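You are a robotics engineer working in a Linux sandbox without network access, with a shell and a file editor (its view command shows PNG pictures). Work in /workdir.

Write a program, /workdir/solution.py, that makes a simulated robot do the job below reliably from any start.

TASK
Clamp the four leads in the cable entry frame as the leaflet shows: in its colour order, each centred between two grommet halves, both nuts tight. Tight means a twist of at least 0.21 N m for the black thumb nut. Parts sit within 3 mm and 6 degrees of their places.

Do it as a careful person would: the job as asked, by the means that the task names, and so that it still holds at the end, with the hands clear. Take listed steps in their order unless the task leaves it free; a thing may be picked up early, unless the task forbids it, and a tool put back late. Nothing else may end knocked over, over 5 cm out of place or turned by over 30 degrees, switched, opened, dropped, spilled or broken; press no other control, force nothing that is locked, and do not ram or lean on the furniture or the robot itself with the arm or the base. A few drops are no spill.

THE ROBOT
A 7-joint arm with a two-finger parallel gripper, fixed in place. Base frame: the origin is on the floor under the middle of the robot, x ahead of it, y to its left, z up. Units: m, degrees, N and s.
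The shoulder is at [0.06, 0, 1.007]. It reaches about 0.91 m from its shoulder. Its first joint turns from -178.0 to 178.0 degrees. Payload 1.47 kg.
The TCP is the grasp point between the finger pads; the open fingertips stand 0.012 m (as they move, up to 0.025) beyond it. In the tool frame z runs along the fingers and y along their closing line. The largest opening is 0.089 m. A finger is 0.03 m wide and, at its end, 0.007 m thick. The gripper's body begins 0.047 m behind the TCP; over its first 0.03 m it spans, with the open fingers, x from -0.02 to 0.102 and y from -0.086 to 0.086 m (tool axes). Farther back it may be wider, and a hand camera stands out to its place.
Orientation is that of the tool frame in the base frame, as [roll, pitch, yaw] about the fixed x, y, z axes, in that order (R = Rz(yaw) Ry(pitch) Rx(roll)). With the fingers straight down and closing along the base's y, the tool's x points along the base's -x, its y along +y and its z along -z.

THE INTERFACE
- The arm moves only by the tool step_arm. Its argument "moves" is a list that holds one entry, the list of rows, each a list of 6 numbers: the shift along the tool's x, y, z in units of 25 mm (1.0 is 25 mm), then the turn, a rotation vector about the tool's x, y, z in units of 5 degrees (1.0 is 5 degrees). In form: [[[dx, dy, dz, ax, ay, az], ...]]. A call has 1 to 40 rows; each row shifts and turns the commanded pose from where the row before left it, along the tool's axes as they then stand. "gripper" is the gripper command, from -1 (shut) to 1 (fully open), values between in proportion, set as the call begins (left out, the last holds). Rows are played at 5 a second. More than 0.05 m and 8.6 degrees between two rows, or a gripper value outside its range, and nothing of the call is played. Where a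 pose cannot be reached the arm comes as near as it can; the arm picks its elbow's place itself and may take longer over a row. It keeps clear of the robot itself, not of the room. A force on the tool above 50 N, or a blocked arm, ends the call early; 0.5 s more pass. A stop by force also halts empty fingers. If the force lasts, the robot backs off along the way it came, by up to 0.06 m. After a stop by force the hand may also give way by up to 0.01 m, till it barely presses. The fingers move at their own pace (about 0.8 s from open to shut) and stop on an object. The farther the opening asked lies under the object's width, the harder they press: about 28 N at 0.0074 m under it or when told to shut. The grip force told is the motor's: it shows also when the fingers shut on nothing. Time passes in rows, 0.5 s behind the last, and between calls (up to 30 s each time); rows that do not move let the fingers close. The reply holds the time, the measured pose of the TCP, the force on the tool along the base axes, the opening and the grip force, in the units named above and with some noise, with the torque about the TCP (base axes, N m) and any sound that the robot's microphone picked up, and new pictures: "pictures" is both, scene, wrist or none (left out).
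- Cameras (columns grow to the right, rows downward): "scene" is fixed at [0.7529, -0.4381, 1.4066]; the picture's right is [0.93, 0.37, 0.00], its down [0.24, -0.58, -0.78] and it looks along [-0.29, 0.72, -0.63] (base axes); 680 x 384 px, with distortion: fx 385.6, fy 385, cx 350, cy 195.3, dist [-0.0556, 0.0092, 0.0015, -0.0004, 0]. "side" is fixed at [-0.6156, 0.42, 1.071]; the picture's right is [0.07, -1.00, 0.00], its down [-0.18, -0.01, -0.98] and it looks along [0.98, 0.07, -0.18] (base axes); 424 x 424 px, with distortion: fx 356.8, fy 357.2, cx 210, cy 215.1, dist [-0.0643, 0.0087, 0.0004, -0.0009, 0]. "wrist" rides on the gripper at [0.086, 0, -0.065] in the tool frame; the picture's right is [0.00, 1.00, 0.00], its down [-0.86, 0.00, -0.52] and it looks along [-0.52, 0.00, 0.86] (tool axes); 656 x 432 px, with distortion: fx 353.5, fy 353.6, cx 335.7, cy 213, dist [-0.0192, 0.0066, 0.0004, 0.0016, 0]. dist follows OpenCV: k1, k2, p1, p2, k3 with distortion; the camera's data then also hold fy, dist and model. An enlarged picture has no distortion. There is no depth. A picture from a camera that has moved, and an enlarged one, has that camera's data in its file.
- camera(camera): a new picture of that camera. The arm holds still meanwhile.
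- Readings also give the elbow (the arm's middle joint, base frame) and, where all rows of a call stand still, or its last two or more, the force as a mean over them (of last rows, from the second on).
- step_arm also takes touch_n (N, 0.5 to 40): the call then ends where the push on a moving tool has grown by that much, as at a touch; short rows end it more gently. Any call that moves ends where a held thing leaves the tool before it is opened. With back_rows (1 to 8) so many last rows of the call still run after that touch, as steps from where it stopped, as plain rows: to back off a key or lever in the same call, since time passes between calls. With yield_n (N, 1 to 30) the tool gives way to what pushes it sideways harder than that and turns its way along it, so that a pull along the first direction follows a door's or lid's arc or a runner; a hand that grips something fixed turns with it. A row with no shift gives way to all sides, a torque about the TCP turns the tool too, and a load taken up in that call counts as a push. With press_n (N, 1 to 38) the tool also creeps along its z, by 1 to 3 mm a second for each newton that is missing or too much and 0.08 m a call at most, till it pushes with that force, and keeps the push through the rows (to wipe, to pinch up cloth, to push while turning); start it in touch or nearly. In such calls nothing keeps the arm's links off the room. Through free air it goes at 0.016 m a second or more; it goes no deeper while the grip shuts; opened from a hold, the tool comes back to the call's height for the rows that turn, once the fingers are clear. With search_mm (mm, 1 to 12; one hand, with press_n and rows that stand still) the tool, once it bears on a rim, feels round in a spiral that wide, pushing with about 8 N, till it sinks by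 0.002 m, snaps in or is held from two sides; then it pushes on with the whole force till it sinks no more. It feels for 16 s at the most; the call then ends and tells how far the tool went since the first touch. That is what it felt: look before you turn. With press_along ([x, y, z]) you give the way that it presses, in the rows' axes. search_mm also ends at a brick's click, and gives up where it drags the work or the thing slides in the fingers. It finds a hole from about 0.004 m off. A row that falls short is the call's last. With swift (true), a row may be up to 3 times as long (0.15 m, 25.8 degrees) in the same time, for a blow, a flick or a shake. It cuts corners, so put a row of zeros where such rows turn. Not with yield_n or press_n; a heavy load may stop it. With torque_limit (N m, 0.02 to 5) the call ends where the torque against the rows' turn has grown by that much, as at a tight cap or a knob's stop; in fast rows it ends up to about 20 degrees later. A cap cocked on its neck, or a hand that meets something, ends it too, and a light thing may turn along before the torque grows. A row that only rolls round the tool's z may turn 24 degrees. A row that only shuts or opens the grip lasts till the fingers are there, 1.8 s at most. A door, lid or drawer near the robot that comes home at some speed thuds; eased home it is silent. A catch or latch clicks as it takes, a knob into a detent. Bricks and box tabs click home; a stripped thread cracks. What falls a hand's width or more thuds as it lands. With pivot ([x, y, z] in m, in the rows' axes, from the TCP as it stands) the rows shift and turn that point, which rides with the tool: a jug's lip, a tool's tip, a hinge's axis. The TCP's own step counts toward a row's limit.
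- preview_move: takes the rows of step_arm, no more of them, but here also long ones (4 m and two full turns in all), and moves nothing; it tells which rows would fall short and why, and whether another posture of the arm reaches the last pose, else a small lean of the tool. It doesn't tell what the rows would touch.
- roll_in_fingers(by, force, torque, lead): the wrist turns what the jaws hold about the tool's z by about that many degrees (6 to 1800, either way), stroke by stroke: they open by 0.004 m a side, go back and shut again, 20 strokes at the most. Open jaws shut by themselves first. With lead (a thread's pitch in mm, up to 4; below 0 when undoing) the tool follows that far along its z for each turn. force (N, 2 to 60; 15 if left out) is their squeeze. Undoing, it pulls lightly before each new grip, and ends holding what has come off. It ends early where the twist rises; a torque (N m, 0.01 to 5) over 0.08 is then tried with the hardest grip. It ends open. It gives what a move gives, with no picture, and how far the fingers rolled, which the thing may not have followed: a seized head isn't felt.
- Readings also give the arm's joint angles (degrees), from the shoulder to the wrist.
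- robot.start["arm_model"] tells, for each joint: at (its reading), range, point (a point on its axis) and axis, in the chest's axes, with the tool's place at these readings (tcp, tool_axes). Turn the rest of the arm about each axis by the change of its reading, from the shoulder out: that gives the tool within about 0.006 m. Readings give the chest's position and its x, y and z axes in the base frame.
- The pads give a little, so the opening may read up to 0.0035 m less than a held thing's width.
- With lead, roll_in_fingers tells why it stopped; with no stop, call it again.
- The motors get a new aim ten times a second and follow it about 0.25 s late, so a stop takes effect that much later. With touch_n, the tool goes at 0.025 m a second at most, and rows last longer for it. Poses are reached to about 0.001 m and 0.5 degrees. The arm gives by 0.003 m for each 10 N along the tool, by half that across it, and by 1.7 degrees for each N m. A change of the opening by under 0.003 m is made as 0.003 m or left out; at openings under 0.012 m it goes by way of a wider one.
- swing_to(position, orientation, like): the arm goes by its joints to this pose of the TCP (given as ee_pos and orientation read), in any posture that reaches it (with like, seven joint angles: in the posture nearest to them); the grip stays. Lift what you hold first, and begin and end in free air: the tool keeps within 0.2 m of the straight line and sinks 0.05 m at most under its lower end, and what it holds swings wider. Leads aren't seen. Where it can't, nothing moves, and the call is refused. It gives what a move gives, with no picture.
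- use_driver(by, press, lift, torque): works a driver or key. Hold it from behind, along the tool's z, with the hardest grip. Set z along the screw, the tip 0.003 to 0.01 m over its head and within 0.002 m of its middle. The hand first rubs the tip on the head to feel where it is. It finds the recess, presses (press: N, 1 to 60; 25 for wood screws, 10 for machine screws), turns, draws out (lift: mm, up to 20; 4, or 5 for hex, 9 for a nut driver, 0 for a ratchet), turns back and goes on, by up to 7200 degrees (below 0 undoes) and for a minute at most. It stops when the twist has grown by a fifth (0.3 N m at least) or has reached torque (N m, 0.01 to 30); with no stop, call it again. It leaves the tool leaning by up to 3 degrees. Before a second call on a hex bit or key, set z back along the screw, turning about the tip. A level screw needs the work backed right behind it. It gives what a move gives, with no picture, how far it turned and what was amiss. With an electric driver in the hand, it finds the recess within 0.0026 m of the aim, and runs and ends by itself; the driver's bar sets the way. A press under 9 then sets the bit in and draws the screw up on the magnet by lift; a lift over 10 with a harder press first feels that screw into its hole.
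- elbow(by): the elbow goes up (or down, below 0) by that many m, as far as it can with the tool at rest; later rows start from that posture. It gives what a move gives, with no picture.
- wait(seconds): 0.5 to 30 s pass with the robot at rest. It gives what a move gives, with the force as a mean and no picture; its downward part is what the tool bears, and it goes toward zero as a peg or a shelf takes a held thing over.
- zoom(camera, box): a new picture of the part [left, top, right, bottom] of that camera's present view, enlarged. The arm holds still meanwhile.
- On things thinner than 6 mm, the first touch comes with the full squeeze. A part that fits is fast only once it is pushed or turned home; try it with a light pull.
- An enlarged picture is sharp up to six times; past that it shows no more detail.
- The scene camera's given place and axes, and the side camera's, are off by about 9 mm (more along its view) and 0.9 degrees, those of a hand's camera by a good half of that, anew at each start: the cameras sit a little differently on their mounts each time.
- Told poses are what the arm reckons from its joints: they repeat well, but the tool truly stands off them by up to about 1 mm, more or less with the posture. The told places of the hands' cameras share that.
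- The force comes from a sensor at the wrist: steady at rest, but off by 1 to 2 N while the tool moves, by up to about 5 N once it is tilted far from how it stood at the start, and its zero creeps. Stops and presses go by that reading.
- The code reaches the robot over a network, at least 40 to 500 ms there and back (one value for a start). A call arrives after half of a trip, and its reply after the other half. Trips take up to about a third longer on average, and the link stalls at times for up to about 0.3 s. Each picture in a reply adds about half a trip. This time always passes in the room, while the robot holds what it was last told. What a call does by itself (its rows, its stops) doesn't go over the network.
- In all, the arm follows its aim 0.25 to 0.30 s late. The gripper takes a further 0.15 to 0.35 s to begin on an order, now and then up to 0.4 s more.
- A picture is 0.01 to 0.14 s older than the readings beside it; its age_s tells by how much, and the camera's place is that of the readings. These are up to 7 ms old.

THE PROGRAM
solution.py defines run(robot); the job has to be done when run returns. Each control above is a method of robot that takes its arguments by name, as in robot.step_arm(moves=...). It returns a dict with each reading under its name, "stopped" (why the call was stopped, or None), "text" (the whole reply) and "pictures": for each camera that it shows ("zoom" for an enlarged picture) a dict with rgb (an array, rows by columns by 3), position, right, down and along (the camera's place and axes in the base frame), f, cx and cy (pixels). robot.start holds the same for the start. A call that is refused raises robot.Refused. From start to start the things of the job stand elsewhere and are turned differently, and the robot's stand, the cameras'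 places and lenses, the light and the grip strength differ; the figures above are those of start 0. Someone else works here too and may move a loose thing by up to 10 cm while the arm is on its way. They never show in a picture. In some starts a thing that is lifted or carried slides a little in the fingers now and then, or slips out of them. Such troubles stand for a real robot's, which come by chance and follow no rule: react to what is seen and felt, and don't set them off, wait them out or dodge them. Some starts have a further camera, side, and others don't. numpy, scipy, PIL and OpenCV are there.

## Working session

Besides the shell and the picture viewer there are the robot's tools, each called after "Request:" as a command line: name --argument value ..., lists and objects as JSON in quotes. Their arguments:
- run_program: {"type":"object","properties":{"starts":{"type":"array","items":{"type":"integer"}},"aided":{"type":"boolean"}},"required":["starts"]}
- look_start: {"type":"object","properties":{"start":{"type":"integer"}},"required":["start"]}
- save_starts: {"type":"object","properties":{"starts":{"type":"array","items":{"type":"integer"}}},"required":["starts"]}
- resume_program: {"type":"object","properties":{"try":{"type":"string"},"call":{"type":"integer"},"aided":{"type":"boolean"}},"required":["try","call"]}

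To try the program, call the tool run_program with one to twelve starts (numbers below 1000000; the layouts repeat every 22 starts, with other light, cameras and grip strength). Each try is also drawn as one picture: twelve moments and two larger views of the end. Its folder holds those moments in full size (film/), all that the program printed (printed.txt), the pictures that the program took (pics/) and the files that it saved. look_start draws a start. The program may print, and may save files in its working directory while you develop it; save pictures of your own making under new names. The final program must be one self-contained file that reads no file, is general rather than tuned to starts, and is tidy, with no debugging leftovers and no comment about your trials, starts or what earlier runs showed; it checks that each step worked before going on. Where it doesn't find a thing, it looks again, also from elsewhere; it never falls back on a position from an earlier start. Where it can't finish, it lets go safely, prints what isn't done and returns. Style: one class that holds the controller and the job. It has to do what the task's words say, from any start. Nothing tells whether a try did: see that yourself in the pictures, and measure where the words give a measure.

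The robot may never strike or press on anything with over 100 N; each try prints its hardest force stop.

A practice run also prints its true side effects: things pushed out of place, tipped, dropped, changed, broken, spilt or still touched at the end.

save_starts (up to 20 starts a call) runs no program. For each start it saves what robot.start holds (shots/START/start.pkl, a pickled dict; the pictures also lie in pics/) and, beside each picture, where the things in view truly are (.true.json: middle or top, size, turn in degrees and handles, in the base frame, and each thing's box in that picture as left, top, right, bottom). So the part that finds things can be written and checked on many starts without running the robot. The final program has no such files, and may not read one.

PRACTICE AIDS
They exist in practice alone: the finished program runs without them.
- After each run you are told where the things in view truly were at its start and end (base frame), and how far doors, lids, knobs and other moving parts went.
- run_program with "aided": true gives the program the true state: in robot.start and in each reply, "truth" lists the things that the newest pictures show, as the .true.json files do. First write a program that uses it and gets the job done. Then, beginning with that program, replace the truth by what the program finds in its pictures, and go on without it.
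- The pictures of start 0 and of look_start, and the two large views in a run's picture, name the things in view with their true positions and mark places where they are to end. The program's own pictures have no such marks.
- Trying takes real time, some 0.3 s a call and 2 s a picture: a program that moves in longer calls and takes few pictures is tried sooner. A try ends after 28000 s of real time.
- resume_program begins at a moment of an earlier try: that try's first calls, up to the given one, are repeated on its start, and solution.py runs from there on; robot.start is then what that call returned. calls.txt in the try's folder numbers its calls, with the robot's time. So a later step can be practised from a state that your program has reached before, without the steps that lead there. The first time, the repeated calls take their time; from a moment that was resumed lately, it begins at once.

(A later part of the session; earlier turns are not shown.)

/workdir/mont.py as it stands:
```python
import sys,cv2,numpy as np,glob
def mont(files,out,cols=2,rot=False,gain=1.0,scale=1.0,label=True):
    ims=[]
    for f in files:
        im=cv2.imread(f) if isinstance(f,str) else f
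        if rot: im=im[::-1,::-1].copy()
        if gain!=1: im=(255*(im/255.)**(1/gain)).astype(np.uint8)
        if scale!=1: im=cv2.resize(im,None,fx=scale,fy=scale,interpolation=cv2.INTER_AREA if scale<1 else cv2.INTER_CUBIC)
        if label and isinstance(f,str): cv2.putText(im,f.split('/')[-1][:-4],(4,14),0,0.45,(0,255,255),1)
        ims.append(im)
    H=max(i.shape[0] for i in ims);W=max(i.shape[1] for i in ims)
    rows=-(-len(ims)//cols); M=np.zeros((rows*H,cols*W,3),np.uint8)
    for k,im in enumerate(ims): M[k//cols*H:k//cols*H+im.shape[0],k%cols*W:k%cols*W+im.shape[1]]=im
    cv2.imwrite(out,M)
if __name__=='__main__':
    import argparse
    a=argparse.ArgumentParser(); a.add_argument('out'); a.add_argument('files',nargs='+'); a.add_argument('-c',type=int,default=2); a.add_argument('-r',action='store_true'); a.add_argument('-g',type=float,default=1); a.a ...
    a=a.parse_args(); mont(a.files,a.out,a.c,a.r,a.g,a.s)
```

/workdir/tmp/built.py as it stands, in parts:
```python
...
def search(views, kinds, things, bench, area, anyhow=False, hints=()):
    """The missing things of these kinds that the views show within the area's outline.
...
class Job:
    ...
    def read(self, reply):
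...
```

```bash
cd /workdir; cat lg; cat tracer.py; cat hooks.py; cat dw.py
```

```text
#!/bin/bash
for d in /workdir/runs/$1*; do echo "== $(basename $d)"; grep -E '!|SEAT' $d/log.txt | grep -v -E 'TROUBLE.*slipped|SOUND|left the tool|!recover|!lay_ready|!look_around' | sed -E 's/ t[0-9]+ !?/ /' | cut -c1-${2:-120}; [ -f $d/exc.txt ] && tail -8 $d/exc.txt; done
"""dev only: logs and overlays round the Job's methods"""
from dw import *
import dw, traceback
class Tr: pass
class Abort(Exception): pass
def install(robot, maxtrouble):
    os.makedirs('ov',exist_ok=True); log=open('log.txt','w',buffering=1); st=Tr(); st.calls=0; st.t=0; st.truth=None; st.t0=time.time(); st.troubles=0
    def say(*a): print(f'c{st.calls} t{st.t:.0f}',*a,file=log)
    class R:
        Refused=robot.Refused; start=robot.start
        def __getattr__(s,n):
            f=getattr(robot,n)
            def g(**k):
                try: o=f(**k)
                except robot.Refused as e: say('!REFUSED',n,e,k if n=='swing_to' else '',st.joints); raise
                st.calls+=1; st.t=o.get('time_s',st.t)
                if 'ee_pos' in o: st.before,st.last=getattr(st,'last',o),o; st.joints=o['joint angles']
                if o.get('truth'): st.truth=o['truth']
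                if o.get('stopped'): say(('' if 'as much as was asked' in o['stopped'] or 'torque asked' in o['stopped'] else '!')+'STOP',n,o['stopped'].replace('the force on the tool changed by as much as was asked','touch').split('; the commanded')[0][:130])
                if 'sound' in o.get('text','') or 'heard' in o.get('text',''): say('!SOUND',[l for l in o['text'].split('\n') if 'sound' in l or 'heard' in l])
                if n=='roll_in_fingers': say('roll',o.get('fingers rolled'),o.get('strokes'),o['ee_pos'],o['joint angles'][-1],o['torque'])
                return o
            return g
    def ov(tag,view,bodies,covers=()):
        cv2.imwrite(f'ov/{st.calls:04d}_{tag}.jpg',overlay(view,bodies,covers,gain=1.6),[1,90])
    def wrap(name,before=None,after=None):
        f=getattr(Job,name)
        def g(j,*a,**k):
            b=before(j,*a,**k) if before else None
            try: r=f(j,*a,**k)
            except RuntimeError as e:
                if not getattr(e,'told',0):
                    say('!TROUBLE',name,str(e).split('; the comm')[0]); e.told=1; st.troubles+=1; st.save()
                    if st.troubles>=maxtrouble: raise Abort()
                raise
            if after: after(j,r,b,*a,**k)
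            return r
        setattr(Job,name,g)
    st.say,st.ov,st.wrap=say,ov,wrap
    import hooks; hooks.add(st,dw)
    return R(),st
def save(j,f):
    d={k:v for k,v in vars(j).items() if k!='robot'}; pickle.dump(d,open(f,'wb'))
def go(robot,state=None,main=None,maxtrouble=5,maxtime=2600,maxattempt=9):
    r,st=install(robot,maxtrouble); st.maxtime=maxtime; st.maxattempt=maxattempt
    if state:
        j=Job.__new__(Job); vars(j).update(pickle.load(open(state,'rb'))); j.robot=r; st.calls=int(state.split('_')[-1][:-3]); st.last=robot.start
        K=catalogue(); new=seats([(j.steps[4+i].name,j.steps[i].name) for i in range(4)]) if len(j.steps)==17 else j.steps
        for a,b in zip(j.steps,new): vars(a).update(vars(b))
        j.kinds['nut'].forms[:]=K['nut'].forms
        for t in j.things:
            if t.role=='nut': t.form=K['nut'].forms[0]
        if 'ee_pos' in robot.start: j.read({**robot.start,'stopped':None})
    else: j=Job(r)
    st.save=lambda: (save(j,f'state_{st.calls}.pk'),pickle.dump(st.meta,open('meta.pk','wb')))
    try: main(j,st) if main else j.work()
    except Abort: print('ABORT')
    except Exception as e: open('exc.txt','w').write(traceback.format_exc()); print('EXC',repr(e))
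    st.save()
    print('fitted',sum(bool(t.seat) for t in j.things),'tight',j.tightened,'calls',st.calls,'t',st.t,'real %.0f cpu %.0f'%(time.time()-st.t0,time.process_time()),'troubles',st.troubles)
def only(keep,tighten=True):
    """a main that fits only these seats"""
    def main(j,st):
        j.prepare(0); j.steps=[j.steps[i] for i in keep]; j.reviewed=True
        if not tighten: Job.tighten=lambda j,n:None
        j.work()
    return main
def loose(j,st):
    """a main that leaves the nuts loose"""
    Job.tighten=lambda j,n:None
    j.work()
def dropping(drops,seed=0,upto=17,keep=None,recover=False):
    """a main that lets the parts for these seats fall on their way (list; repeats allowed)"""
    def main(j,st):
        rng=np.random.default_rng(seed); todo=list(drops); insert=Job.insert
        Job.tighten=lambda j,n:None
        if keep and not j.steps: j.prepare(0); j.steps=[j.steps[i] for i in keep]
        def ins(j,seat):
            i=[x is seat for x in j.steps].index(True)
            if i>=upto: raise Abort()
            if i not in todo: return insert(j,seat)
            todo.remove(i); f=rng.uniform(-.5,1); th=j.held.thing
            end=j.ending(th,inverse(j.held.pose),j.held.hold.width,alike(th.role,j.the('frame').T@seat.pose),seat.lift+3*MM)
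            goal=j.raised(end.target@inverse(j.held.pose)); top=j.raised(j.tool)
            if f<0: d=offset(j.tool,top); j.glide(nudged(j.tool,d*min(1,-2*f)),15*MM); path=[]
            else:
                j.rise(); q=posture(j.chain,goal); q0=j.joints; qf=q0+(q-q0)*f; j.swing(forward(j.chain,qf)[0],qf)
                path=[nudged(j.tool,offset(j.tool,goal)*[1,1,1,0,0,0]/max(apart(j.tool,goal)[0],.1)*.02*k) for k in range(1,5)]
            st.say('!DROP',th.name,'f %.2f'%f,'at',(carry(inverse(j.the('frame').T),(j.tool@j.held.pose)[:3,3])/MM).round())
            j.step(path,3,gripper=float(np.clip(2*(j.gap+.012)/OPEN-1,-1,1)))
        Job.insert=ins
        if recover: j.recover(1)
        j.work()
    return main
from dw import *
def add(st,dw):
    say,ov,wrap=st.say,st.ov,st.wrap
    def desc(j,t): return '%s r%.0f a%.0f z%.1f t%.0f'%(t.name,100*np.linalg.norm(t.T[:2,3]-[.06,0]),heading(t.T[:3,3]-[.06,0,0]),(t.T[2,3]-j.bench)/MM,angle(t.T[:3,2],Z))
    def miss(j): return [n for n,k in j.kinds.items() if missing(j.things,k)]
    def a_zoom(j,v,b,box): st.view=v; st.meta[st.calls]=dict(tool=v.tool,gap=v.gap,held=j.held and (j.held.thing.name,j.held.pose),things=[(t.name,t.kind.forms.index(t.form) if len(t.kind.forms)>1 and t.form.high[0]>1 else int(t.role=='lead' and t.form.high[0]<.009),t.T,bool(t.seat)) for t in j.things])
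    st.meta={}; wrap('zoom',after=a_zoom)
    def a_prep(j,r,b,*a): say('!bench',round(j.bench,4),'facing',round(j.facing),'missing',miss(j),'weak',[(t.name,round(float(t.grade),2)) for t in j.things if t.grade<1.25 and t.role not in('rack','tray')]); st.save()
    wrap('prepare',after=a_prep)
    def a_take(j,r,b,*a,**k):
        new=[t for t in j.things if not any(t is u for u in b)]
        if j.steps and len(new)<4: say('!found',[desc(j,t)+' g%.2f'%t.grade for t in new],'missing',miss(j))
    wrap('take_in',lambda j,*a,**k:list(j.things),a_take)
    b_=[0]
    wrap('seat',lambda j,t,s:(b_.__setitem__(0,t.seat),inverse(j.the('frame').T)@t.T)[1],lambda j,r,b,t,s:s and (say('SEAT' if not b_[0] else 'reseat',[x is s for x in j.steps].index(True),t.name,d6(lined_up(t.role,b,s.pose),b)),st.save()))
    def b_refit(j,views,t,*a):
        s=best_fit(views,t.kind,[body(t)],covering(j.lying(but=t),t.name)); return t.T,s.grade
    def a_refit(j,r,b,views,t,*a):
        say(('!'*int(b[1]<1.25 and t.role not in('rack','tray'))+'refit' if r else '!'*int(b[1]>0)+'refit failed'),len(views),desc(j,t),'g%.2f'%b[1],'d',d6(b[0],lined_up(t.role,b[0],t.T)))
        cv2.imwrite(f'ov/{st.calls:04d}_refit_{t.role}.jpg',np.hstack([overlay(v,[body(t)],covering(j.lying(but=t),t.name),gain=1.6) for v in views[:2]]))
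    wrap('refit',b_refit,a_refit)
    def a_plan(j,w,b,t,*a,**k):
        say(('' if not w or w.cost<45 else '!')+'plan %s %.1fs'%(t.name,time.time()-b),w and 'lean %.0f/%.0f extra %.0f cost %.0f pinch %d at %s'%(angle((t.T@w.hold.pose)[:3,2],-Z),angle((w.target@w.hold.pose)[:3,2],-Z),(w.opening-w.hold.width)/MM,w.cost,w.hold.pinch,(carry(w.hold.pose,[0,0,fingertip(w.hold.width)])/MM).round(1)))
    wrap('plan',lambda *a,**k:time.time(),a_plan)
    def a_pick(j,r,b,t,w):
        say('picked d',d6(b,t.T),'gap %.1f'%(j.gap/MM)); ov('pick',st.view,[body(t)])
    wrap('pick',lambda j,t,w:t.T,a_pick)
    def a_load(j,r,b,v):
        s=support([v],*j.load(v.tool)[0],blur=.2); say(('!' if np.mean(s)<.42 or apart(b,j.held.pose)[0]>2*MM else '')+'load',j.held.thing.role,d6(b,j.held.pose),'s%.2f w%.2f'%s,'gap %.1f'%(j.gap/MM))
    wrap('see_load',lambda j,v:j.held.pose,a_load)
    def a_frame(j,r,b,vs):
        c=j.strays(); F=j.the('frame'); s=support(vs,*body(F),c); say(('!' if apart(b,F.T)[0]>2.5*MM or s[1]<.42 else '')+'frame d',d6(b,F.T,b[:3,:3]),'z %.2f'%((F.T[2,3]-j.bench)/MM),'s%.2f w%.2f'%s)
        if j.held: (setattr(vs[0],'covers',vs[0].covers[:1]),ov('frame',vs[0],[body(F)]+j.load(vs[0].tool),[]))
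    wrap('see_frame',lambda j,*a:j.the('frame').T,a_frame)
    def a_ff(j,r,b,vs): say('!'*int(apart(b,j.the('frame').T)[0]>2*MM)+'find_frame d',d6(b,j.the('frame').T,b[:3,:3]))
    wrap('find_frame',lambda j,*a:j.the('frame').T,a_ff)
    def wrench(j):
        R=j.the('frame').T[:3,:3]; o,b=st.last,st.before; F=np.subtract(o['contact_force'],b['contact_force']); M=np.subtract(o['torque'],b['torque'])
        M=M+np.cross(j.tool[:3,3]-(j.tool@j.held.pose)[:3,3],F); return 'F',(F@R).round(1),'M',(M@R*1000).round()
    def a_glide(j,r,b,*a,**k):
        if r and j.held: say('   at',(carry(inverse(j.the('frame').T),(j.tool@j.held.pose)[:3,3])/MM).round(1),*wrench(j))
    wrap('glide',None,a_glide)
    def b_grip(j,g):
        if 0: say('   before grip z %.2f'%((j.tool[2,3]+fingertip(j.gap)*j.tool[2,2]-j.bench)/MM),'F',st.last['contact_force'])
    def a_grip(j,r,b,g):
        if .017<g<.0204 and not g==.02: say('   after grip z %.2f'%((j.tool[2,3]+fingertip(j.gap)*j.tool[2,2]-j.bench)/MM),'F',st.last['contact_force'],'gap %.1f'%(j.gap/MM),st.last['gripper_force'])
    wrap('grip',b_grip,a_grip)
    def b_rel(j): say('release at',(carry(inverse(j.the('frame').T),(j.tool@j.held.pose)[:3,3])/MM).round(1),*wrench(j))
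    wrap('release',b_rel)
    for n in ('survey','look_around','recover','put_away','lay_ready','tighten','perch','drag','review','centre'): wrap(n,lambda j,*a,n=n,**k:say(('' if n in('tighten','review') else '!')+n,*[x for x in a if isinstance(x,int)]))
    def a_step(j,r,b,path,rests=0,**k):
        if 'press_along' in k: say('   press z %.1f'%((lowest([(jaws(j.gap),j.tool)])-j.bench)/MM),st.last['contact_force'],'moved',(offset(b,j.tool)[:3]/MM).round(1))
    wrap('step',lambda j,*a,**k:j.tool,a_step)
    def b_adv(j,a):
        import tracer
        if st.t>st.maxtime or a>st.maxattempt: raise tracer.Abort()
    wrap('advance',b_adv)
    for n in ('insert','read_leaflet','travel','move','fill_seat','inspect'): wrap(n)
import sys,json,glob,os,pickle,time
for _f in ('geo','kin','models','hand','vision','plan','job'):
    if os.path.exists(f'/workdir/src/{_f}.py'): exec(compile(open(f'/workdir/src/{_f}.py').read(),f'/workdir/src/{_f}.py','exec'))
np.set_printoptions(precision=4,suppress=True,linewidth=170)
sys.path.insert(0,'/workdir')
from mont import mont
def overlay(v,bodies,covers=(),s=1,gain=1.4,spacing=4):
    im=(255*(v.rgb[...,::-1]/255.)**(1/gain)).astype(np.uint8); im=cv2.resize(im,None,fx=s,fy=s,interpolation=cv2.INTER_CUBIC)
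    for form,T in bodies:
        for p in edge_points(v,form,T,covers,spacing).pixel:
            x,y=np.round((p+0.5)*s-0.5).astype(int); im[y,x:x+2]=(0,0,255)
    return im
def loadpic(f):
    c=json.load(open(f.replace('.png','.json'))); c['rgb']=cv2.imread(f)[...,::-1].copy(); return c
def asview(c,mount=None,gap=0.0888):
    A=np.c_[c['right'],c['down'],c['along']]
    return make_view(c,np.array(c['position'])-A@CAMERA[:3,:3].T@CAMERA[:3,3],CAMERA if mount is None else mount,gap)
def survey(s):
    cs=[loadpic(f) for f in sorted(glob.glob(glob.glob(f'runs/01[45]_start{s}')[0]+'/pics/*zoom.png'))]
    f=f'tmp/mount{s}.npy'
    if not os.path.exists(f):
        M,q=calibrate([asview(c) for c in cs[:10:2]]); np.save(f,M); print(s,'mount',(offset(CAMERA,M)*[1e3,1e3,1e3,57.3,57.3,57.3]).round(2),round(q,2))
    vs=[asview(c,np.load(f)) for c in cs]; h=bench_hue([v.rgb for v in vs])
    return [add_tints(v,h) for v in vs]
HEAD={s:(0 if s in (3,7,8,11,14,17,18,19) else 45) for s in range(22)}
def things_of(s):
    return [Record(name=n,role=catalogue()[n].role,form=catalogue()[n].forms[i],T=T) for n,i,T in pickle.load(open(f'/workdir/tmp/things{s}.pk','rb'))]
def crop(v,t,half=None,s=4,gain=1.8,draw=True):
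    c=project(v,t.T[:3,3]).round().astype(int); h=half or int(t.form.radius/MM*scale(v,t.T)*1.25+6)
    im=np.pad(overlay(v,[body(t)] if draw else [],s=s,gain=gain,spacing=2),((h*s,h*s),(h*s,h*s),(0,0)))
    c=np.clip(c,0,[655,431]); return im[c[1]*s:(c[1]+2*h)*s,c[0]*s:(c[0]+2*h)*s].copy()
def topview(s,res=0.0016):
    vs=survey(s); a,b=np.meshgrid(np.arange(0.65,-0.65,-res),np.arange(1.0,0.25,-res)); P=np.stack([b,a,0*a+0.75],-1)@spin(Z,HEAD[s]).T
    best=np.full(a.shape,1e9); out=np.zeros(a.shape+(3,),np.uint8)
    for v in vs:
        u=project(v,P); d=np.linalg.norm(u-[335,190],axis=-1); ok=inside(v,u)&~((u[...,1]>270)&(np.abs(u[...,0]-335)>60))&(d<best)
        out[ok]=sample(v.rgb,u)[ok]; best[ok]=d[ok]
    r=np.hypot(P[...,0]-.06,P[...,1]); out[np.abs(r-0.725)<res/2]=(255,0,0)
    return out[...,::-1].copy()
def replay(run,state):
    """a Job without a robot, and a function that gives the view of a zoom call"""
    D=glob.glob(f'/workdir/runs/{run}*')[0]+'/'; j=Job.__new__(Job); vars(j).update(pickle.load(open(D+f'state_{state}.pk','rb')))
    meta=pickle.load(open(D+'meta.pk','rb')); fs=sorted(glob.glob(D+'pics/*zoom.png'),key=lambda f:int(f.split('/')[-1].split('_')[0])); cs=sorted(meta); fs=fs[-len(cs):]
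    def at(c):
        m=meta[c]; v=add_tints(make_view(loadpic(fs[cs.index(c)]),m['tool'][:3,3],j.mount,m['gap']),j.hue); v.held=m['held']; return v
    return j,at,cs
def d6(A,B,R=np.eye(3)):
    d=offset(A,B); return ' '.join('%.2f'%x for x in np.r_[R.T@d[:3]/MM,np.degrees(R.T@d[3:])])
def laststate(run): return max(int(f.split('_')[-1][:-3]) for f in glob.glob(f'/workdir/runs/{run}/state_*.pk'))
def jobat(run,c,cache={}):
    """a Job (no robot) with the things as they were believed at zoom call c"""
    if run not in cache: cache[run]=(*replay(run,laststate(run)),pickle.load(open(f'/workdir/runs/{run}/meta.pk','rb')))
    j,at,cs,meta=cache[run]; K=j.kinds=catalogue(); j.held=None
    j.steps=seats([(j.steps[4+i].name,j.steps[i].name) for i in range(4)])
    j.things=[Record(kind=K[n],name=n,role=K[n].role,form=K[n].forms[i],T=T,seat=None,was=s,grade=1.5) for n,i,T,s in meta[c]['things']]
    for t in [t for t in j.things if t.was]:
        t.seat=min((s for s in j.steps if s.name==t.name),key=lambda s:apart(j.the('frame').T@s.pose,t.T)[0]); t.on_frame=seated(t,t.seat,j.the('frame').T)
    j.set_frame(j.the('frame').T); return j,at,cs
```

```bash
cd /workdir; grep -n -i -E "trouble|pinch|perch|washer" runs/044_start114/log.txt | cut -c1-190 | tail -70
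```

```text
215:c589 t855 !plan washer 0.9s lean 8/8 extra 12 cost 51 pinch 1 at [-3.4 -2.   0.4]
231:c648 t950 !TROUBLE pick the washer cannot be pinched
244:c665 t975 refit 2 washer r70 a21 z6.8 t0 g1.54 d 7.20 0.11 -0.33 0.15 -0.19 -0.00
245:c665 t975 plan washer 0.2s lean 0/0 extra 12 cost 31 pinch 1 at [ 0.   0.  -1.3]
246:c665 t975 !perch
247:c665 t975 !plan washer 1.1s lean 8/8 extra 12 cost 47 pinch 1 at [ 2.  -3.4  0.4]
267:c717 t1055 !TROUBLE step the washer has slipped out of the fingers
270:c728 t1069 !found ['washer r70 a22 z6.6 t1 g1.52'] missing []
282:c740 t1087 refit 2 washer r70 a22 z6.9 t0 g1.55 d -0.17 -0.09 0.30 -0.74 -0.19 -0.00
283:c740 t1087 plan washer 0.2s lean 0/0 extra 12 cost 31 pinch 1 at [ 0.   0.  -1.3]
284:c740 t1087 !perch
285:c740 t1087 !plan washer 1.5s lean 8/8 extra 12 cost 47 pinch 1 at [ 2.  -3.4  0.4]
305:c804 t1186 !TROUBLE pick the washer cannot be pinched
309:c842 t1228 !found [] missing ['washer']
322:c854 t1257 refit 2 washer r69 a17 z15.3 t0 g1.51 d -0.06 -0.10 -0.94 1.38 -7.27 -0.01
323:c854 t1257 plan washer 0.0s lean 0/0 extra 12 cost 5 pinch 0 at [ 0.   0.  -7.8]
325:c867 t1283 load washer -0.25 0.03 0.30 0.08 -0.72 -0.03 s0.73 w0.69 gap 20.8
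327:c870 t1286 load washer 0.04 0.00 -0.00 0.00 0.24 -0.03 s0.73 w0.71 gap 20.8
333:c884 t1304 load washer -0.01 -0.01 -0.02 0.14 -1.18 0.09 s0.73 w0.71 gap 20.8
343:c902 t1327 load washer -0.01 0.00 -0.08 0.12 -1.71 0.08 s0.73 w0.70 gap 20.8
349:c916 t1346 refit 1 washer r53 a47 z69.7 t0 g1.52 d -0.19 0.50 0.44 0.11 -0.09 -0.00
350:c916 t1346 SEAT 13 washer 0.16 0.21 0.19 -0.05 -0.13 -0.00
353:c944 t1377 !found [] missing ['washer']
356:c977 t1424 !found [] missing ['washer']
359:c1004 t1469 !found [] missing ['washer']
360:c1004 t1469 !TROUBLE fill_seat no washer is to be seen
363:c1013 t1493 !found [] missing ['washer']
366:c1046 t1529 !found [] missing ['washer']
379:c1079 t1590 !found ['washer r57 a45 z9.4 t16 g1.17'] missing []
381:c1085 t1610 !refit failed 2 washer r57 a45 z9.4 t16 g0.92 d 0.00 0.00 0.00 0.00 0.00 0.00
383:c1091 t1618 !found [] missing ['washer']
384:c1091 t1618 !TROUBLE inspect the washer is not where it was
387:c1100 t1632 !found ['washer r54 a45 z17.9 t55 g1.20'] missing []
399:c1112 t1652 !refit failed 2 washer r54 a45 z17.9 t55 g1.02 d 0.00 0.00 0.00 0.00 0.00 0.00
401:c1118 t1659 !found [] missing ['washer']
402:c1118 t1659 !TROUBLE inspect the washer is not where it was
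405:c1127 t1673 !found [] missing ['washer']
408:c1160 t1713 !found [] missing ['washer']
421:c1193 t1760 !found [] missing ['washer']
424:c1226 t1804 !found [] missing ['washer']
427:c1253 t1846 !found [] missing ['washer']
428:c1253 t1846 !TROUBLE fill_seat no washer is to be seen
431:c1262 t1863 !found [] missing ['washer']
434:c1289 t1895 !found [] missing ['washer']
447:c1322 t1947 !found [] missing ['washer']
450:c1355 t1994 !found [] missing ['washer']
453:c1382 t2036 !found [] missing ['washer']
454:c1382 t2036 !TROUBLE fill_seat no washer is to be seen
457:c1391 t2054 !found [] missing ['washer']
460:c1424 t2088 !found [] missing ['washer']
473:c1457 t2145 !found [] missing ['washer']
476:c1490 t2188 !found [] missing ['washer']
479:c1517 t2234 !found [] missing ['washer']
480:c1517 t2234 !TROUBLE fill_seat no washer is to be seen
483:c1526 t2256 !found [] missing ['washer']
486:c1553 t2285 !found [] missing ['washer']
499:c1586 t2335 !found [] missing ['washer']
502:c1619 t2375 !found [] missing ['washer']
505:c1646 t2411 !found ['washer r57 a45 z10.7 t13 g1.16'] missing []
507:c1652 t2428 !refit failed 2 washer r57 a45 z10.7 t13 g1.01 d 0.00 0.00 0.00 0.00 0.00 0.00
509:c1658 t2438 !found [] missing ['washer']
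510:c1658 t2438 !TROUBLE inspect the washer is not where it was
513:c1667 t2451 !found [] missing ['washer']
516:c1700 t2489 !found ['washer r70 a22 z14.7 t86 g1.17'] missing []
528:c1712 t2516 refit 2 washer r70 a22 z15.0 t90 g1.52 d 0.06 -0.74 0.30 -4.52 0.06 4.01
529:c1712 t2516 !plan washer 4.9s lean 56/34 extra 12 cost 143 pinch 0 at [13.2 -0.  -5. ]
530:c1720 t2536 !TROUBLE pick the washer is not well in the hand
543:c1737 t2562 !refit failed 2 washer r70 a22 z15.0 t90 g0.21 d 0.00 0.00 0.00 0.00 0.00 0.00
545:c1743 t2570 !found ['washer r70 a24 z6.1 t1 g1.54'] missing []
546:c1743 t2570 !TROUBLE inspect the washer is not where it was
```

```bash
cd /workdir; sed -n 205,322p runs/044_start114/log.txt | cut -c1-170
```

```text
c574 t834 load bar 0.01 0.01 -0.06 0.71 -0.08 -0.14 s0.68 w0.61 gap 30.0
c574 t834 frame d 0.21 -0.29 -0.18 -0.00 -0.02 0.15 z -0.16 s0.71 w0.68
c578 t843 release at [ 0.8  0.3 62.6] F [-0.8  0.1 -0.1] M [-13.   3.  25.]
c582 t847 frame d 0.15 0.31 0.45 -0.01 0.03 -0.31 z 0.29 s0.70 w0.62
c582 t847 refit 1 bar r63 a49 z62.5 t0 g1.64 d 0.42 0.96 0.69 0.24 0.10 -0.17
c582 t847 SEAT 12 bar 0.85 -0.16 0.24 0.21 -0.18 0.14
c589 t855 refit 2 tray r74 a16 z-0.3 t0 g1.46 d -0.01 -0.04 0.41 0.10 0.09 0.01
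c589 t855 refit 2 washer r69 a22 z6.6 t0 g1.56 d 0.05 0.04 0.14 1.33 -4.92 -0.00
c589 t855 plan washer 0.2s lean 0/0 extra 12 cost 30 pinch 1 at [ 0.   0.  -1.3]
c589 t855 !perch
c589 t855 !plan washer 0.9s lean 8/8 extra 12 cost 51 pinch 1 at [-3.4 -2.   0.4]
c598 t872    after grip z 8.02 F [-0.6, -1.8, 6.5] gap 20.8 0.8
c603 t881    after grip z 7.83 F [0.2, -1.5, 5.3] gap 19.9 1.1
c604 t884 !STOP step_arm stopped in row 1: the held thing left the tool
c604 t884    after grip z 9.32 F [-0.1, -0.2, 1.9] gap 16.8 0.0
c609 t891    after grip z 7.93 F [-0.8, -1.6, 5.6] gap 20.4 0.3
c614 t898    after grip z 7.60 F [0.2, -1.3, 5.5] gap 18.4 3.7
c615 t899    after grip z 7.60 F [0.1, -1.3, 5.2] gap 18.4 3.5
c620 t906    after grip z 7.92 F [-0.9, -1.9, 5.8] gap 20.8 1.6
c625 t914    after grip z 7.80 F [-1.1, -1.4, 7.2] gap 18.4 2.8
c626 t916 !STOP step_arm stopped in row 1: the held thing left the tool
c626 t916    after grip z 8.71 F [0.0, -0.2, 2.6] gap 17.3 0.0
c631 t923    after grip z 8.02 F [0.7, -1.1, 4.7] gap 20.4 0.0
c636 t931    after grip z 7.92 F [0.4, -1.1, 6.3] gap 20.4 0.0
c641 t938    after grip z 7.72 F [-1.0, -1.4, 5.9] gap 21.1 1.0
c646 t947    after grip z 7.82 F [0.2, -0.4, 5.2] gap 20.4 0.3
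c648 t950 !TROUBLE pick the washer cannot be pinched
c648 t950 !recover 1
c653 t958 review 1
c659 t965 find_frame d -0.11 0.31 -0.26 0.07 0.03 0.01
c659 t965 refit 2 green lead r65 a49 z37.3 t0 g1.57 d 0.06 0.02 0.28 -0.08 -0.13 -0.36
c659 t965 reseat 6 green lead 0.05 0.50 0.28 -0.15 -0.00 -0.36
c659 t965 refit 2 orange lead r55 a48 z37.1 t0 g1.53 d 0.05 0.31 0.07 -0.08 -0.13 -0.12
c659 t965 reseat 4 orange lead 0.29 -0.01 0.07 -0.16 -0.00 -0.12
c659 t965 refit 2 yellow lead r60 a49 z37.4 t0 g1.55 d 0.09 0.11 0.34 0.02 0.03 0.14
c659 t965 reseat 5 yellow lead 0.14 0.66 0.34 0.03 0.00 0.14
c659 t965 refit 2 white lead r70 a50 z37.3 t0 g1.40 d 0.27 0.19 0.27 -0.01 -0.01 -0.03
c659 t965 reseat 7 white lead 0.30 0.59 0.28 -0.01 -0.00 -0.03
c665 t975 refit 2 tray r74 a16 z-0.5 t0 g1.50 d 0.03 -0.30 -0.28 0.14 0.02 -0.19
c665 t975 refit 2 washer r70 a21 z6.8 t0 g1.54 d 7.20 0.11 -0.33 0.15 -0.19 -0.00
c665 t975 plan washer 0.2s lean 0/0 extra 12 cost 31 pinch 1 at [ 0.   0.  -1.3]
c665 t975 !perch
c665 t975 !plan washer 1.1s lean 8/8 extra 12 cost 47 pinch 1 at [ 2.  -3.4  0.4]
c674 t992    after grip z 8.73 F [-2.1, -0.8, 7.5] gap 19.9 0.7
c675 t994    after grip z 8.83 F [-2.4, 0.0, 7.3] gap 17.3 1.1
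c680 t1001    after grip z 7.73 F [-1.2, -0.7, 5.3] gap 19.9 0.0
c681 t1003 !STOP step_arm stopped in row 1: the held thing left the tool
c681 t1003    after grip z 9.32 F [-0.4, -1.1, 2.2] gap 17.3 0.0
c686 t1010    after grip z 8.33 F [-0.7, 0.2, 5.6] gap 18.7 4.7
c687 t1012 !STOP step_arm stopped in row 1: the held thing left the tool
c687 t1012    after grip z 9.41 F [-0.4, 0.3, 2.4] gap 17.3 1.1
c692 t1020    after grip z 8.83 F [-1.5, 0.1, 6.7] gap 17.5 3.4
c693 t1020    after grip z 8.83 F [-1.7, 0.2, 6.9] gap 17.5 3.9
c698 t1028    after grip z 7.85 F [-1.0, -0.9, 4.6] gap 20.4 1.4
c703 t1035    after grip z 7.93 F [-1.2, -0.4, 6.3] gap 19.2 4.8
c704 t1037 !STOP step_arm stopped in row 1: the held thing left the tool
c704 t1037    after grip z 9.11 F [0.4, -1.2, 2.7] gap 17.5 0.1
c709 t1044    after grip z 8.42 F [-0.9, 0.2, 5.6] gap 18.4 4.1
c710 t1044    after grip z 8.42 F [-0.6, 0.2, 5.6] gap 18.4 4.2
c715 t1052    after grip z 8.02 F [-0.7, -1.1, 6.1] gap 18.7 10.5
c716 t1054    after grip z 7.91 F [-1.5, -0.6, 6.1] gap 18.7 15.2
c717 t1055 !STOP step_arm stopped in row 2: the held thing left the tool
c717 t1055 !TROUBLE step the washer has slipped out of the fingers
c717 t1055 !recover 2
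c722 t1062 !look_around 2
c728 t1069 !found ['washer r70 a22 z6.6 t1 g1.52'] missing []
c728 t1069 review 2
c734 t1077 find_frame d 0.11 -0.00 -0.14 -0.04 -0.05 0.02
c734 t1077 refit 2 green lead r65 a49 z37.4 t0 g1.58 d -0.08 0.10 0.51 0.03 0.05 -0.38
c734 t1077 reseat 6 green lead 0.04 0.62 0.51 0.06 0.00 -0.38
c734 t1077 refit 2 orange lead r55 a48 z37.1 t0 g1.53 d 0.17 0.17 0.28 0.01 0.02 -0.18
c734 t1077 reseat 4 orange lead 0.23 -0.06 0.28 0.03 0.00 -0.18
c734 t1077 refit 2 yellow lead r60 a49 z37.7 t0 g1.56 d -0.07 0.20 0.79 -0.03 -0.05 0.14
c734 t1077 reseat 5 yellow lead 0.13 0.83 0.79 -0.06 -0.00 0.14
c734 t1077 refit 2 white lead r70 a50 z37.5 t0 g1.36 d 0.07 0.24 0.61 -0.02 -0.04 -0.06
c734 t1077 reseat 7 white lead 0.24 0.66 0.61 -0.04 -0.00 -0.06
c740 t1087 refit 2 tray r74 a16 z-0.0 t0 g1.43 d -0.43 0.72 0.51 -0.31 -0.14 0.41
c740 t1087 refit 2 washer r70 a22 z6.9 t0 g1.55 d -0.17 -0.09 0.30 -0.74 -0.19 -0.00
c740 t1087 plan washer 0.2s lean 0/0 extra 12 cost 31 pinch 1 at [ 0.   0.  -1.3]
c740 t1087 !perch
c740 t1087 !plan washer 1.5s lean 8/8 extra 12 cost 47 pinch 1 at [ 2.  -3.4  0.4]
c749 t1104    after grip z 8.35 F [0.0, -2.2, 5.6] gap 18.7 4.9
c750 t1105 !STOP step_arm stopped in row 1: the held thing left the tool
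c750 t1105    after grip z 7.99 F [0.5, -0.9, 2.0] gap 7.2 0.1
c755 t1112    after grip z 7.91 F [1.1, -0.2, 5.1] gap 19.6 0.1
c756 t1114    after grip z 7.92 F [1.1, -0.3, 5.2] gap 16.8 0.0
c761 t1122    after grip z 7.92 F [-0.5, -0.2, 5.4] gap 19.9 0.1
c762 t1123    after grip z 7.91 F [-0.6, -0.3, 5.4] gap 17.3 0.0
c767 t1131    after grip z 8.06 F [1.1, -0.5, 4.7] gap 19.9 0.0
c768 t1132    after grip z 8.05 F [1.2, -1.0, 4.8] gap 16.8 0.1
c773 t1140    after grip z 8.05 F [0.3, -1.4, 5.1] gap 19.9 0.1
c774 t1141    after grip z 7.93 F [1.3, -0.1, 4.9] gap 17.3 0.1
c779 t1149    after grip z 8.03 F [0.3, -1.1, 6.3] gap 19.9 0.0
c780 t1151    after grip z 8.03 F [0.5, -1.5, 6.7] gap 16.3 0.0
c785 t1158    after grip z 7.95 F [0.8, -0.2, 5.1] gap 19.9 0.0
c786 t1160    after grip z 7.93 F [1.2, -0.5, 5.1] gap 17.3 0.0
c791 t1168    after grip z 8.04 F [0.9, -0.6, 5.0] gap 19.9 0.2
c792 t1170    after grip z 8.01 F [0.9, -0.5, 5.0] gap 17.3 0.0
c797 t1177    after grip z 8.04 F [-0.4, -1.8, 6.0] gap 20.4 1.1
c802 t1184    after grip z 8.04 F [0.4, -3.2, 5.6] gap 20.4 1.0
c804 t1186 !TROUBLE pick the washer cannot be pinched
c804 t1186 !recover 3
c809 t1194 !survey 3
c842 t1228 find_frame d 0.86 0.43 0.38 -0.06 0.02 0.20
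c842 t1228 !found [] missing ['washer']
c842 t1228 review 3
c848 t1248 find_frame d -0.74 -0.55 -0.18 0.04 -0.04 -0.21
c848 t1248 refit 2 green lead r65 a49 z37.1 t0 g1.55 d -0.07 -0.05 -0.03 0.13 0.20 -0.31
c848 t1248 reseat 6 green lead -0.08 0.65 -0.03 0.24 0.00 -0.31
c848 t1248 refit 2 orange lead r55 a48 z37.1 t0 g1.51 d 0.06 0.20 0.08 0.10 0.17 -0.21
c848 t1248 reseat 4 orange lead 0.20 -0.00 0.08 0.20 0.00 -0.21
c848 t1248 refit 2 yellow lead r60 a49 z37.3 t0 g1.55 d -0.00 0.05 0.24 0.14 0.22 0.14
c848 t1248 reseat 5 yellow lead 0.04 0.85 0.24 0.26 0.00 0.14
c848 t1248 refit 2 white lead r70 a50 z37.1 t0 g1.41 d 0.02 0.25 -0.02 0.04 0.07 -0.01
c848 t1248 reseat 7 white lead 0.22 0.77 -0.02 0.08 0.00 -0.01
c854 t1257 refit 2 tray r74 a16 z-0.9 t0 g1.54 d 0.00 -0.00 -0.55 0.01 0.01 0.18
c854 t1257 refit 2 nut r72 a14 z15.0 t1 g1.58 d -0.01 -0.26 0.74 -1.03 2.77 0.03
c854 t1257 refit 2 washer r69 a17 z15.3 t0 g1.51 d -0.06 -0.10 -0.94 1.38 -7.27 -0.01
```

```bash
cd /workdir; cat > tmp/pinch_stats.py <<'E'
import glob,re
for f in sorted(glob.glob('/workdir/runs/04*/log.txt')+glob.glob('/workdir/runs/03[4-9]*/log.txt')):
    L=open(f).read().split('\n'); cur=None
    for l in L:
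        if 'plan washer' in l and 'None' not in l: last=l; cur=None
        if 'after grip' in l:
            if cur is None: cur=[]
            cur.append(l.split('gap ')[1].replace(' ','/'))
        if cur is not None and 'left the tool' in l: cur.append('LEFT')
        if cur is not None and ('picked' in l or 'TROUBLE' in l):
            print(f.split('/')[3],re.search(r'lean \S+',last).group(0),' '.join(cur),'OK' if 'picked' in l else 'FAIL'); cur=None
E
python3 tmp/pinch_stats.py | cut -c1-200
```

```text
034_start6 lean 0/0 20.8/10.7 LEFT 19.2/5.8 19.2/12.4 19.2/20.3 OK
038_start22 lean 4/8 20.0/0.4 17.1/0.5 20.9/1.4 21.2/1.6 20.3/1.9 17.1/0.6 20.9/1.0 20.9/0.9 20.3/0.3 LEFT 17.1/0.2 21.2/2.0 20.9/2.0 20.9/1.4 FAIL
039_start40 lean 0/0 20.8/25.0 LEFT 20.8/14.1 20.3/0.9 19.5/15.1 OK
043_start100 lean 0/0 20.4/1.3 20.4/0.4 20.4/0.9 20.4/0.4 20.8/0.7 19.6/6.6 19.6/15.4 OK
043_start102 lean 0/0 20.8/1.0 20.8/9.2 20.8/0.5 20.8/1.5 20.4/0.6 20.4/0.1 20.4/0.3 19.2/6.5 19.2/17.6 OK
043_start103 lean 0/0 20.5/0.9 19.1/5.2 19.1/15.6 OK
043_start105 lean 0/0 29.9/0.1 LEFT 20.7/2.5 20.4/1.2 19.7/7.8 19.7/16.4 20.7/1.3 19.7/5.6 19.7/16.2 19.0/7.1 19.0/15.5 OK
043_start109 lean 0/0 20.0/1.2 19.3/16.2 OK
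043_start89 lean 0/0 20.8/0.7 19.6/8.7 19.6/15.6 OK
043_start91 lean 0/0 20.7/2.2 20.7/0.9 20.5/1.4 20.0/7.9 20.0/16.1 20.7/0.5 20.5/10.5 20.7/11.7 20.7/7.9 19.1/5.9 19.1/16.4 OK
043_start95 lean 0/0 21.1/1.4 20.8/0.3 20.8/1.8 20.4/0.0 19.2/8.4 19.2/15.6 OK
044_start112 lean 0/0 20.8/1.9 20.4/1.5 21.2/1.6 FAIL
044_start112 lean 0/0 20.0/0.2 19.2/18.5 OK
044_start114 lean 8/8 20.8/0.8 19.9/1.1 LEFT 16.8/0.0 20.4/0.3 18.4/3.7 18.4/3.5 20.8/1.6 18.4/2.8 LEFT 17.3/0.0 20.4/0.0 20.4/0.0 21.1/1.0 20.4/0.3 FAIL
044_start114 lean 8/8 19.9/0.7 17.3/1.1 19.9/0.0 LEFT 17.3/0.0 18.7/4.7 LEFT 17.3/1.1 17.5/3.4 17.5/3.9 20.4/1.4 19.2/4.8 LEFT 17.5/0.1 18.4/4.1 18.4/4.2 18.7/10.5 18.7/15.2 LEFT FAIL
044_start114 lean 8/8 18.7/4.9 LEFT 7.2/0.1 19.6/0.1 16.8/0.0 19.9/0.1 17.3/0.0 19.9/0.0 16.8/0.1 19.9/0.1 17.3/0.1 19.9/0.0 16.3/0.0 19.9/0.0 17.3/0.0 19.9/0.2 17.3/0.0 20.4/1.1 20.4/1.0 FAIL
044_start116 lean 0/0 20.9/11.2 20.5/7.9 20.9/0.7 20.5/11.4 20.9/25.8 LEFT 20.9/11.1 19.8/5.5 19.8/16.0 19.8/7.8 19.8/16.7 19.8/9.1 19.8/15.4 20.1/0.3 19.8/16.2 FAIL
044_start116 lean 0/0 20.5/8.5 19.8/6.1 19.8/15.9 20.5/0.1 19.4/7.4 19.4/16.3 OK
044_start118 lean 0/0 25.9/2.8 LEFT 19.2/5.9 19.2/15.9 OK
044_start119 lean 1/0 29.5/0.1 LEFT 15.6/1.3 12.0/0.0 20.8/6.4 20.8/5.8 19.2/6.8 19.2/18.5 OK
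044_start123 lean 0/0 20.9/1.5 21.1/1.8 LEFT 29.9/0.8 LEFT 20.5/2.2 19.1/6.4 19.1/19.1 OK
044_start128 lean 0/0 20.9/5.1 20.9/0.8 20.5/0.1 19.6/7.8 19.6/16.0 OK
044_start130 lean 1/0 20.3/1.0 19.2/15.8 OK
```

```bash
cd /workdir; ./lg 044_start130 150 | grep -v SEAT; ./lg 044_start112 150 | grep -v SEAT; ./lg 044_start110 170 | grep -v SEAT | head -30
```

```text
== 044_start130
c61 bench 0.7404 facing 48 missing [] weak []
c277 centre
c301 plan green lead 0.1s lean 22/24 extra 12 cost 62 pinch 0 at [  0.  -68.2  -0.7]
c326 centre
c363 load lead 0.66 0.05 3.36 -0.18 -3.72 0.04 s0.66 w0.48 gap 15.6
c470 TROUBLE pick the blue half is not where it was
c487 refit failed 2 blue half r58 a16 z8.7 t180 g0.12 d 0.00 0.00 0.00 0.00 0.00 0.00
c493 found ['blue half r49 a18 z8.4 t178 g1.66'] missing []
c493 TROUBLE inspect the blue half is not where it was
c611 load bar 0.23 0.05 4.47 0.57 4.60 -0.08 s0.69 w0.68 gap 29.9
c660 perch
c735 found ['nut r64 a26 z11.7 t179 g1.23'] missing []
c778 plan nut 16.7s lean 24/66 extra 12 cost 110 pinch 0 at [-7.   0.  -1.6]
c786 TROUBLE pick the nut is not well in the hand
c803 plan nut 11.7s lean 32/58 extra 12 cost 98 pinch 0 at [ 0.   0.  -4.2]
c814 REFUSED swing_to it found no way there; nothing moved {'position': [0.5122692861682754, 0.1446181718526994, 0.877324699881152], 'orientation': [1
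c837 REFUSED swing_to it found no way there; nothing moved {'position': [0.4500764847887115, 0.32107767768004425, 0.9225612987262138], 'orientation': 
c841 TROUBLE see_frame the frame is not where it was
c842 REFUSED swing_to it found no way there; nothing moved {'position': [0.25790592940227286, 0.3658682859867204, 0.9383043926796345], 'orientation': 
c849 put_away
c871 REFUSED swing_to it found no way there; nothing moved {'position': [0.4675181460470944, 0.3295890552009182, 0.922610893504067], 'orientation': [2
c885 TROUBLE see_frame the frame is not where it was
== 044_start112
c64 bench 0.7404 facing 41 missing [] weak []
c135 plan blue half 0.4s lean 16/16 extra 12 cost 49 pinch 0 at [-7.7  0.  -1.5]
c140 TROUBLE pick the blue half is not where it was
c157 refit failed 2 blue half r76 a-4 z8.6 t0 g0.01 d 0.00 0.00 0.00 0.00 0.00 0.00
c163 found ['blue half r70 a-6 z8.3 t1 g1.66'] missing []
c163 TROUBLE inspect the blue half is not where it was
c268 centre
c313 centre
c356 centre
c549 centre
c585 load bar 0.20 -0.03 2.63 -0.79 0.87 0.04 s0.70 w0.59 gap 30.0
c637 perch
c660 TROUBLE pick the washer cannot be pinched
c671 centre
c694 perch
== 044_start110
c61 bench 0.7404 facing 45 missing [] weak [('washer', 1.22)]
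c274 centre
c298 plan green lead 0.1s lean 30/32 extra 12 cost 101 pinch 0 at [  0.  -67.6   3. ]
c311 TROUBLE see_frame the frame is not where it was
c318 put_away
c324 TROUBLE travel no free way to the place
c327 survey 3
c327 TROUBLE travel no free way to the place
c330 TROUBLE travel no free way to the place
c333 TROUBLE travel no free way to the place
c336 TROUBLE travel no free way to the place
c339 survey 7
c339 TROUBLE travel no free way to the place
c342 TROUBLE travel no free way to the place
c345 TROUBLE travel no free way to the place
c348 TROUBLE travel no free way to the place
c351 survey 11
c351 TROUBLE travel no free way to the place
c354 TROUBLE travel no free way to the place
```

```bash
cd /workdir; sed -n '/^c29[0-9]/,/^c330/p' runs/044_start110/log.txt | cut -c1-170; ls runs/044_start110/ov | sed -n '/^029/,$p' | head -20; ls runs/044_start110/ runs/044_start110/film
```

```text
c291 t416 frame d 0.06 0.07 -0.15 0.00 0.01 -0.01 z -0.08 s0.70 w0.69
c291 t416 refit 1 yellow lead r61 a47 z35.4 t1 g1.67 d -1.02 0.45 -1.74 0.16 0.60 0.57
c291 t416 SEAT 5 yellow lead -0.44 -0.03 -1.53 0.55 -0.00 -0.39
c298 t423 refit 2 rack r65 a73 z-2.5 t0 g1.46 d -1.07 -0.82 0.10 0.01 0.02 0.06
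c298 t423 refit 2 green lead r76 a83 z12.2 t2 g1.57 d 0.62 -0.35 1.63 0.26 0.17 -0.04
c298 t423 !plan green lead 0.1s lean 30/32 extra 12 cost 101 pinch 0 at [  0.  -67.6   3. ]
c307 t441 picked d -1.01 1.14 -0.01 0.00 0.00 0.03 gap 20.8
c311 t446 load lead 0.75 0.08 -1.14 -0.01 -0.39 0.01 s0.70 w0.44 gap 20.8
c311 t446 !TROUBLE see_frame the frame is not where it was
c311 t446 !recover 2
c312 t448 review 2
c318 t455 find_frame d -0.65 0.59 0.15 0.04 -0.08 0.04
c318 t455 refit 2 orange lead r57 a44 z31.4 t4 g1.58 d 0.15 -3.10 -5.64 -1.00 -4.12 2.67
c318 t455 refit 2 yellow lead r61 a47 z33.8 t5 g1.31 d -1.82 -1.87 -3.33 -1.12 -4.58 2.23
c318 t455 !put_away
c321 t466 release at [-69.7 184.2  85.7] F [-0.4  0.   0.9] M [-7. 41.  1.]
c324 t471 !TROUBLE travel no free way to the place
c324 t471 !recover 3
c327 t475 !survey 3
c327 t475 !TROUBLE travel no free way to the place
c327 t475 !recover 4
c330 t478 review 4
0291_refit_lead.jpg
0298_refit_lead.jpg
0298_refit_rack.jpg
0307_pick.jpg
0318_refit_lead.jpg
runs/044_start110/:
calls.txt
film
film.png
log.txt
meta.pk
ov
pics
printed.txt
solution.py
state_135.pk
state_167.pk
state_213.pk
state_245.pk
state_274.pk
state_291.pk
state_311.pk
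state_324.pk
state_327.pk
state_330.pk
state_333.pk
state_336.pk
state_339.pk
state_342.pk
state_345.pk
state_348.pk
state_351.pk
state_354.pk
state_61.pk
state_92.pk

runs/044_start110/film:
00_0s.png
01_23s.png
02_45s.png
03_84s.png
04_109s.png
05_138s.png
06_171s.png
07_216s.png
08_269s.png
09_340s.png
10_421s.png
11_501s.png
```

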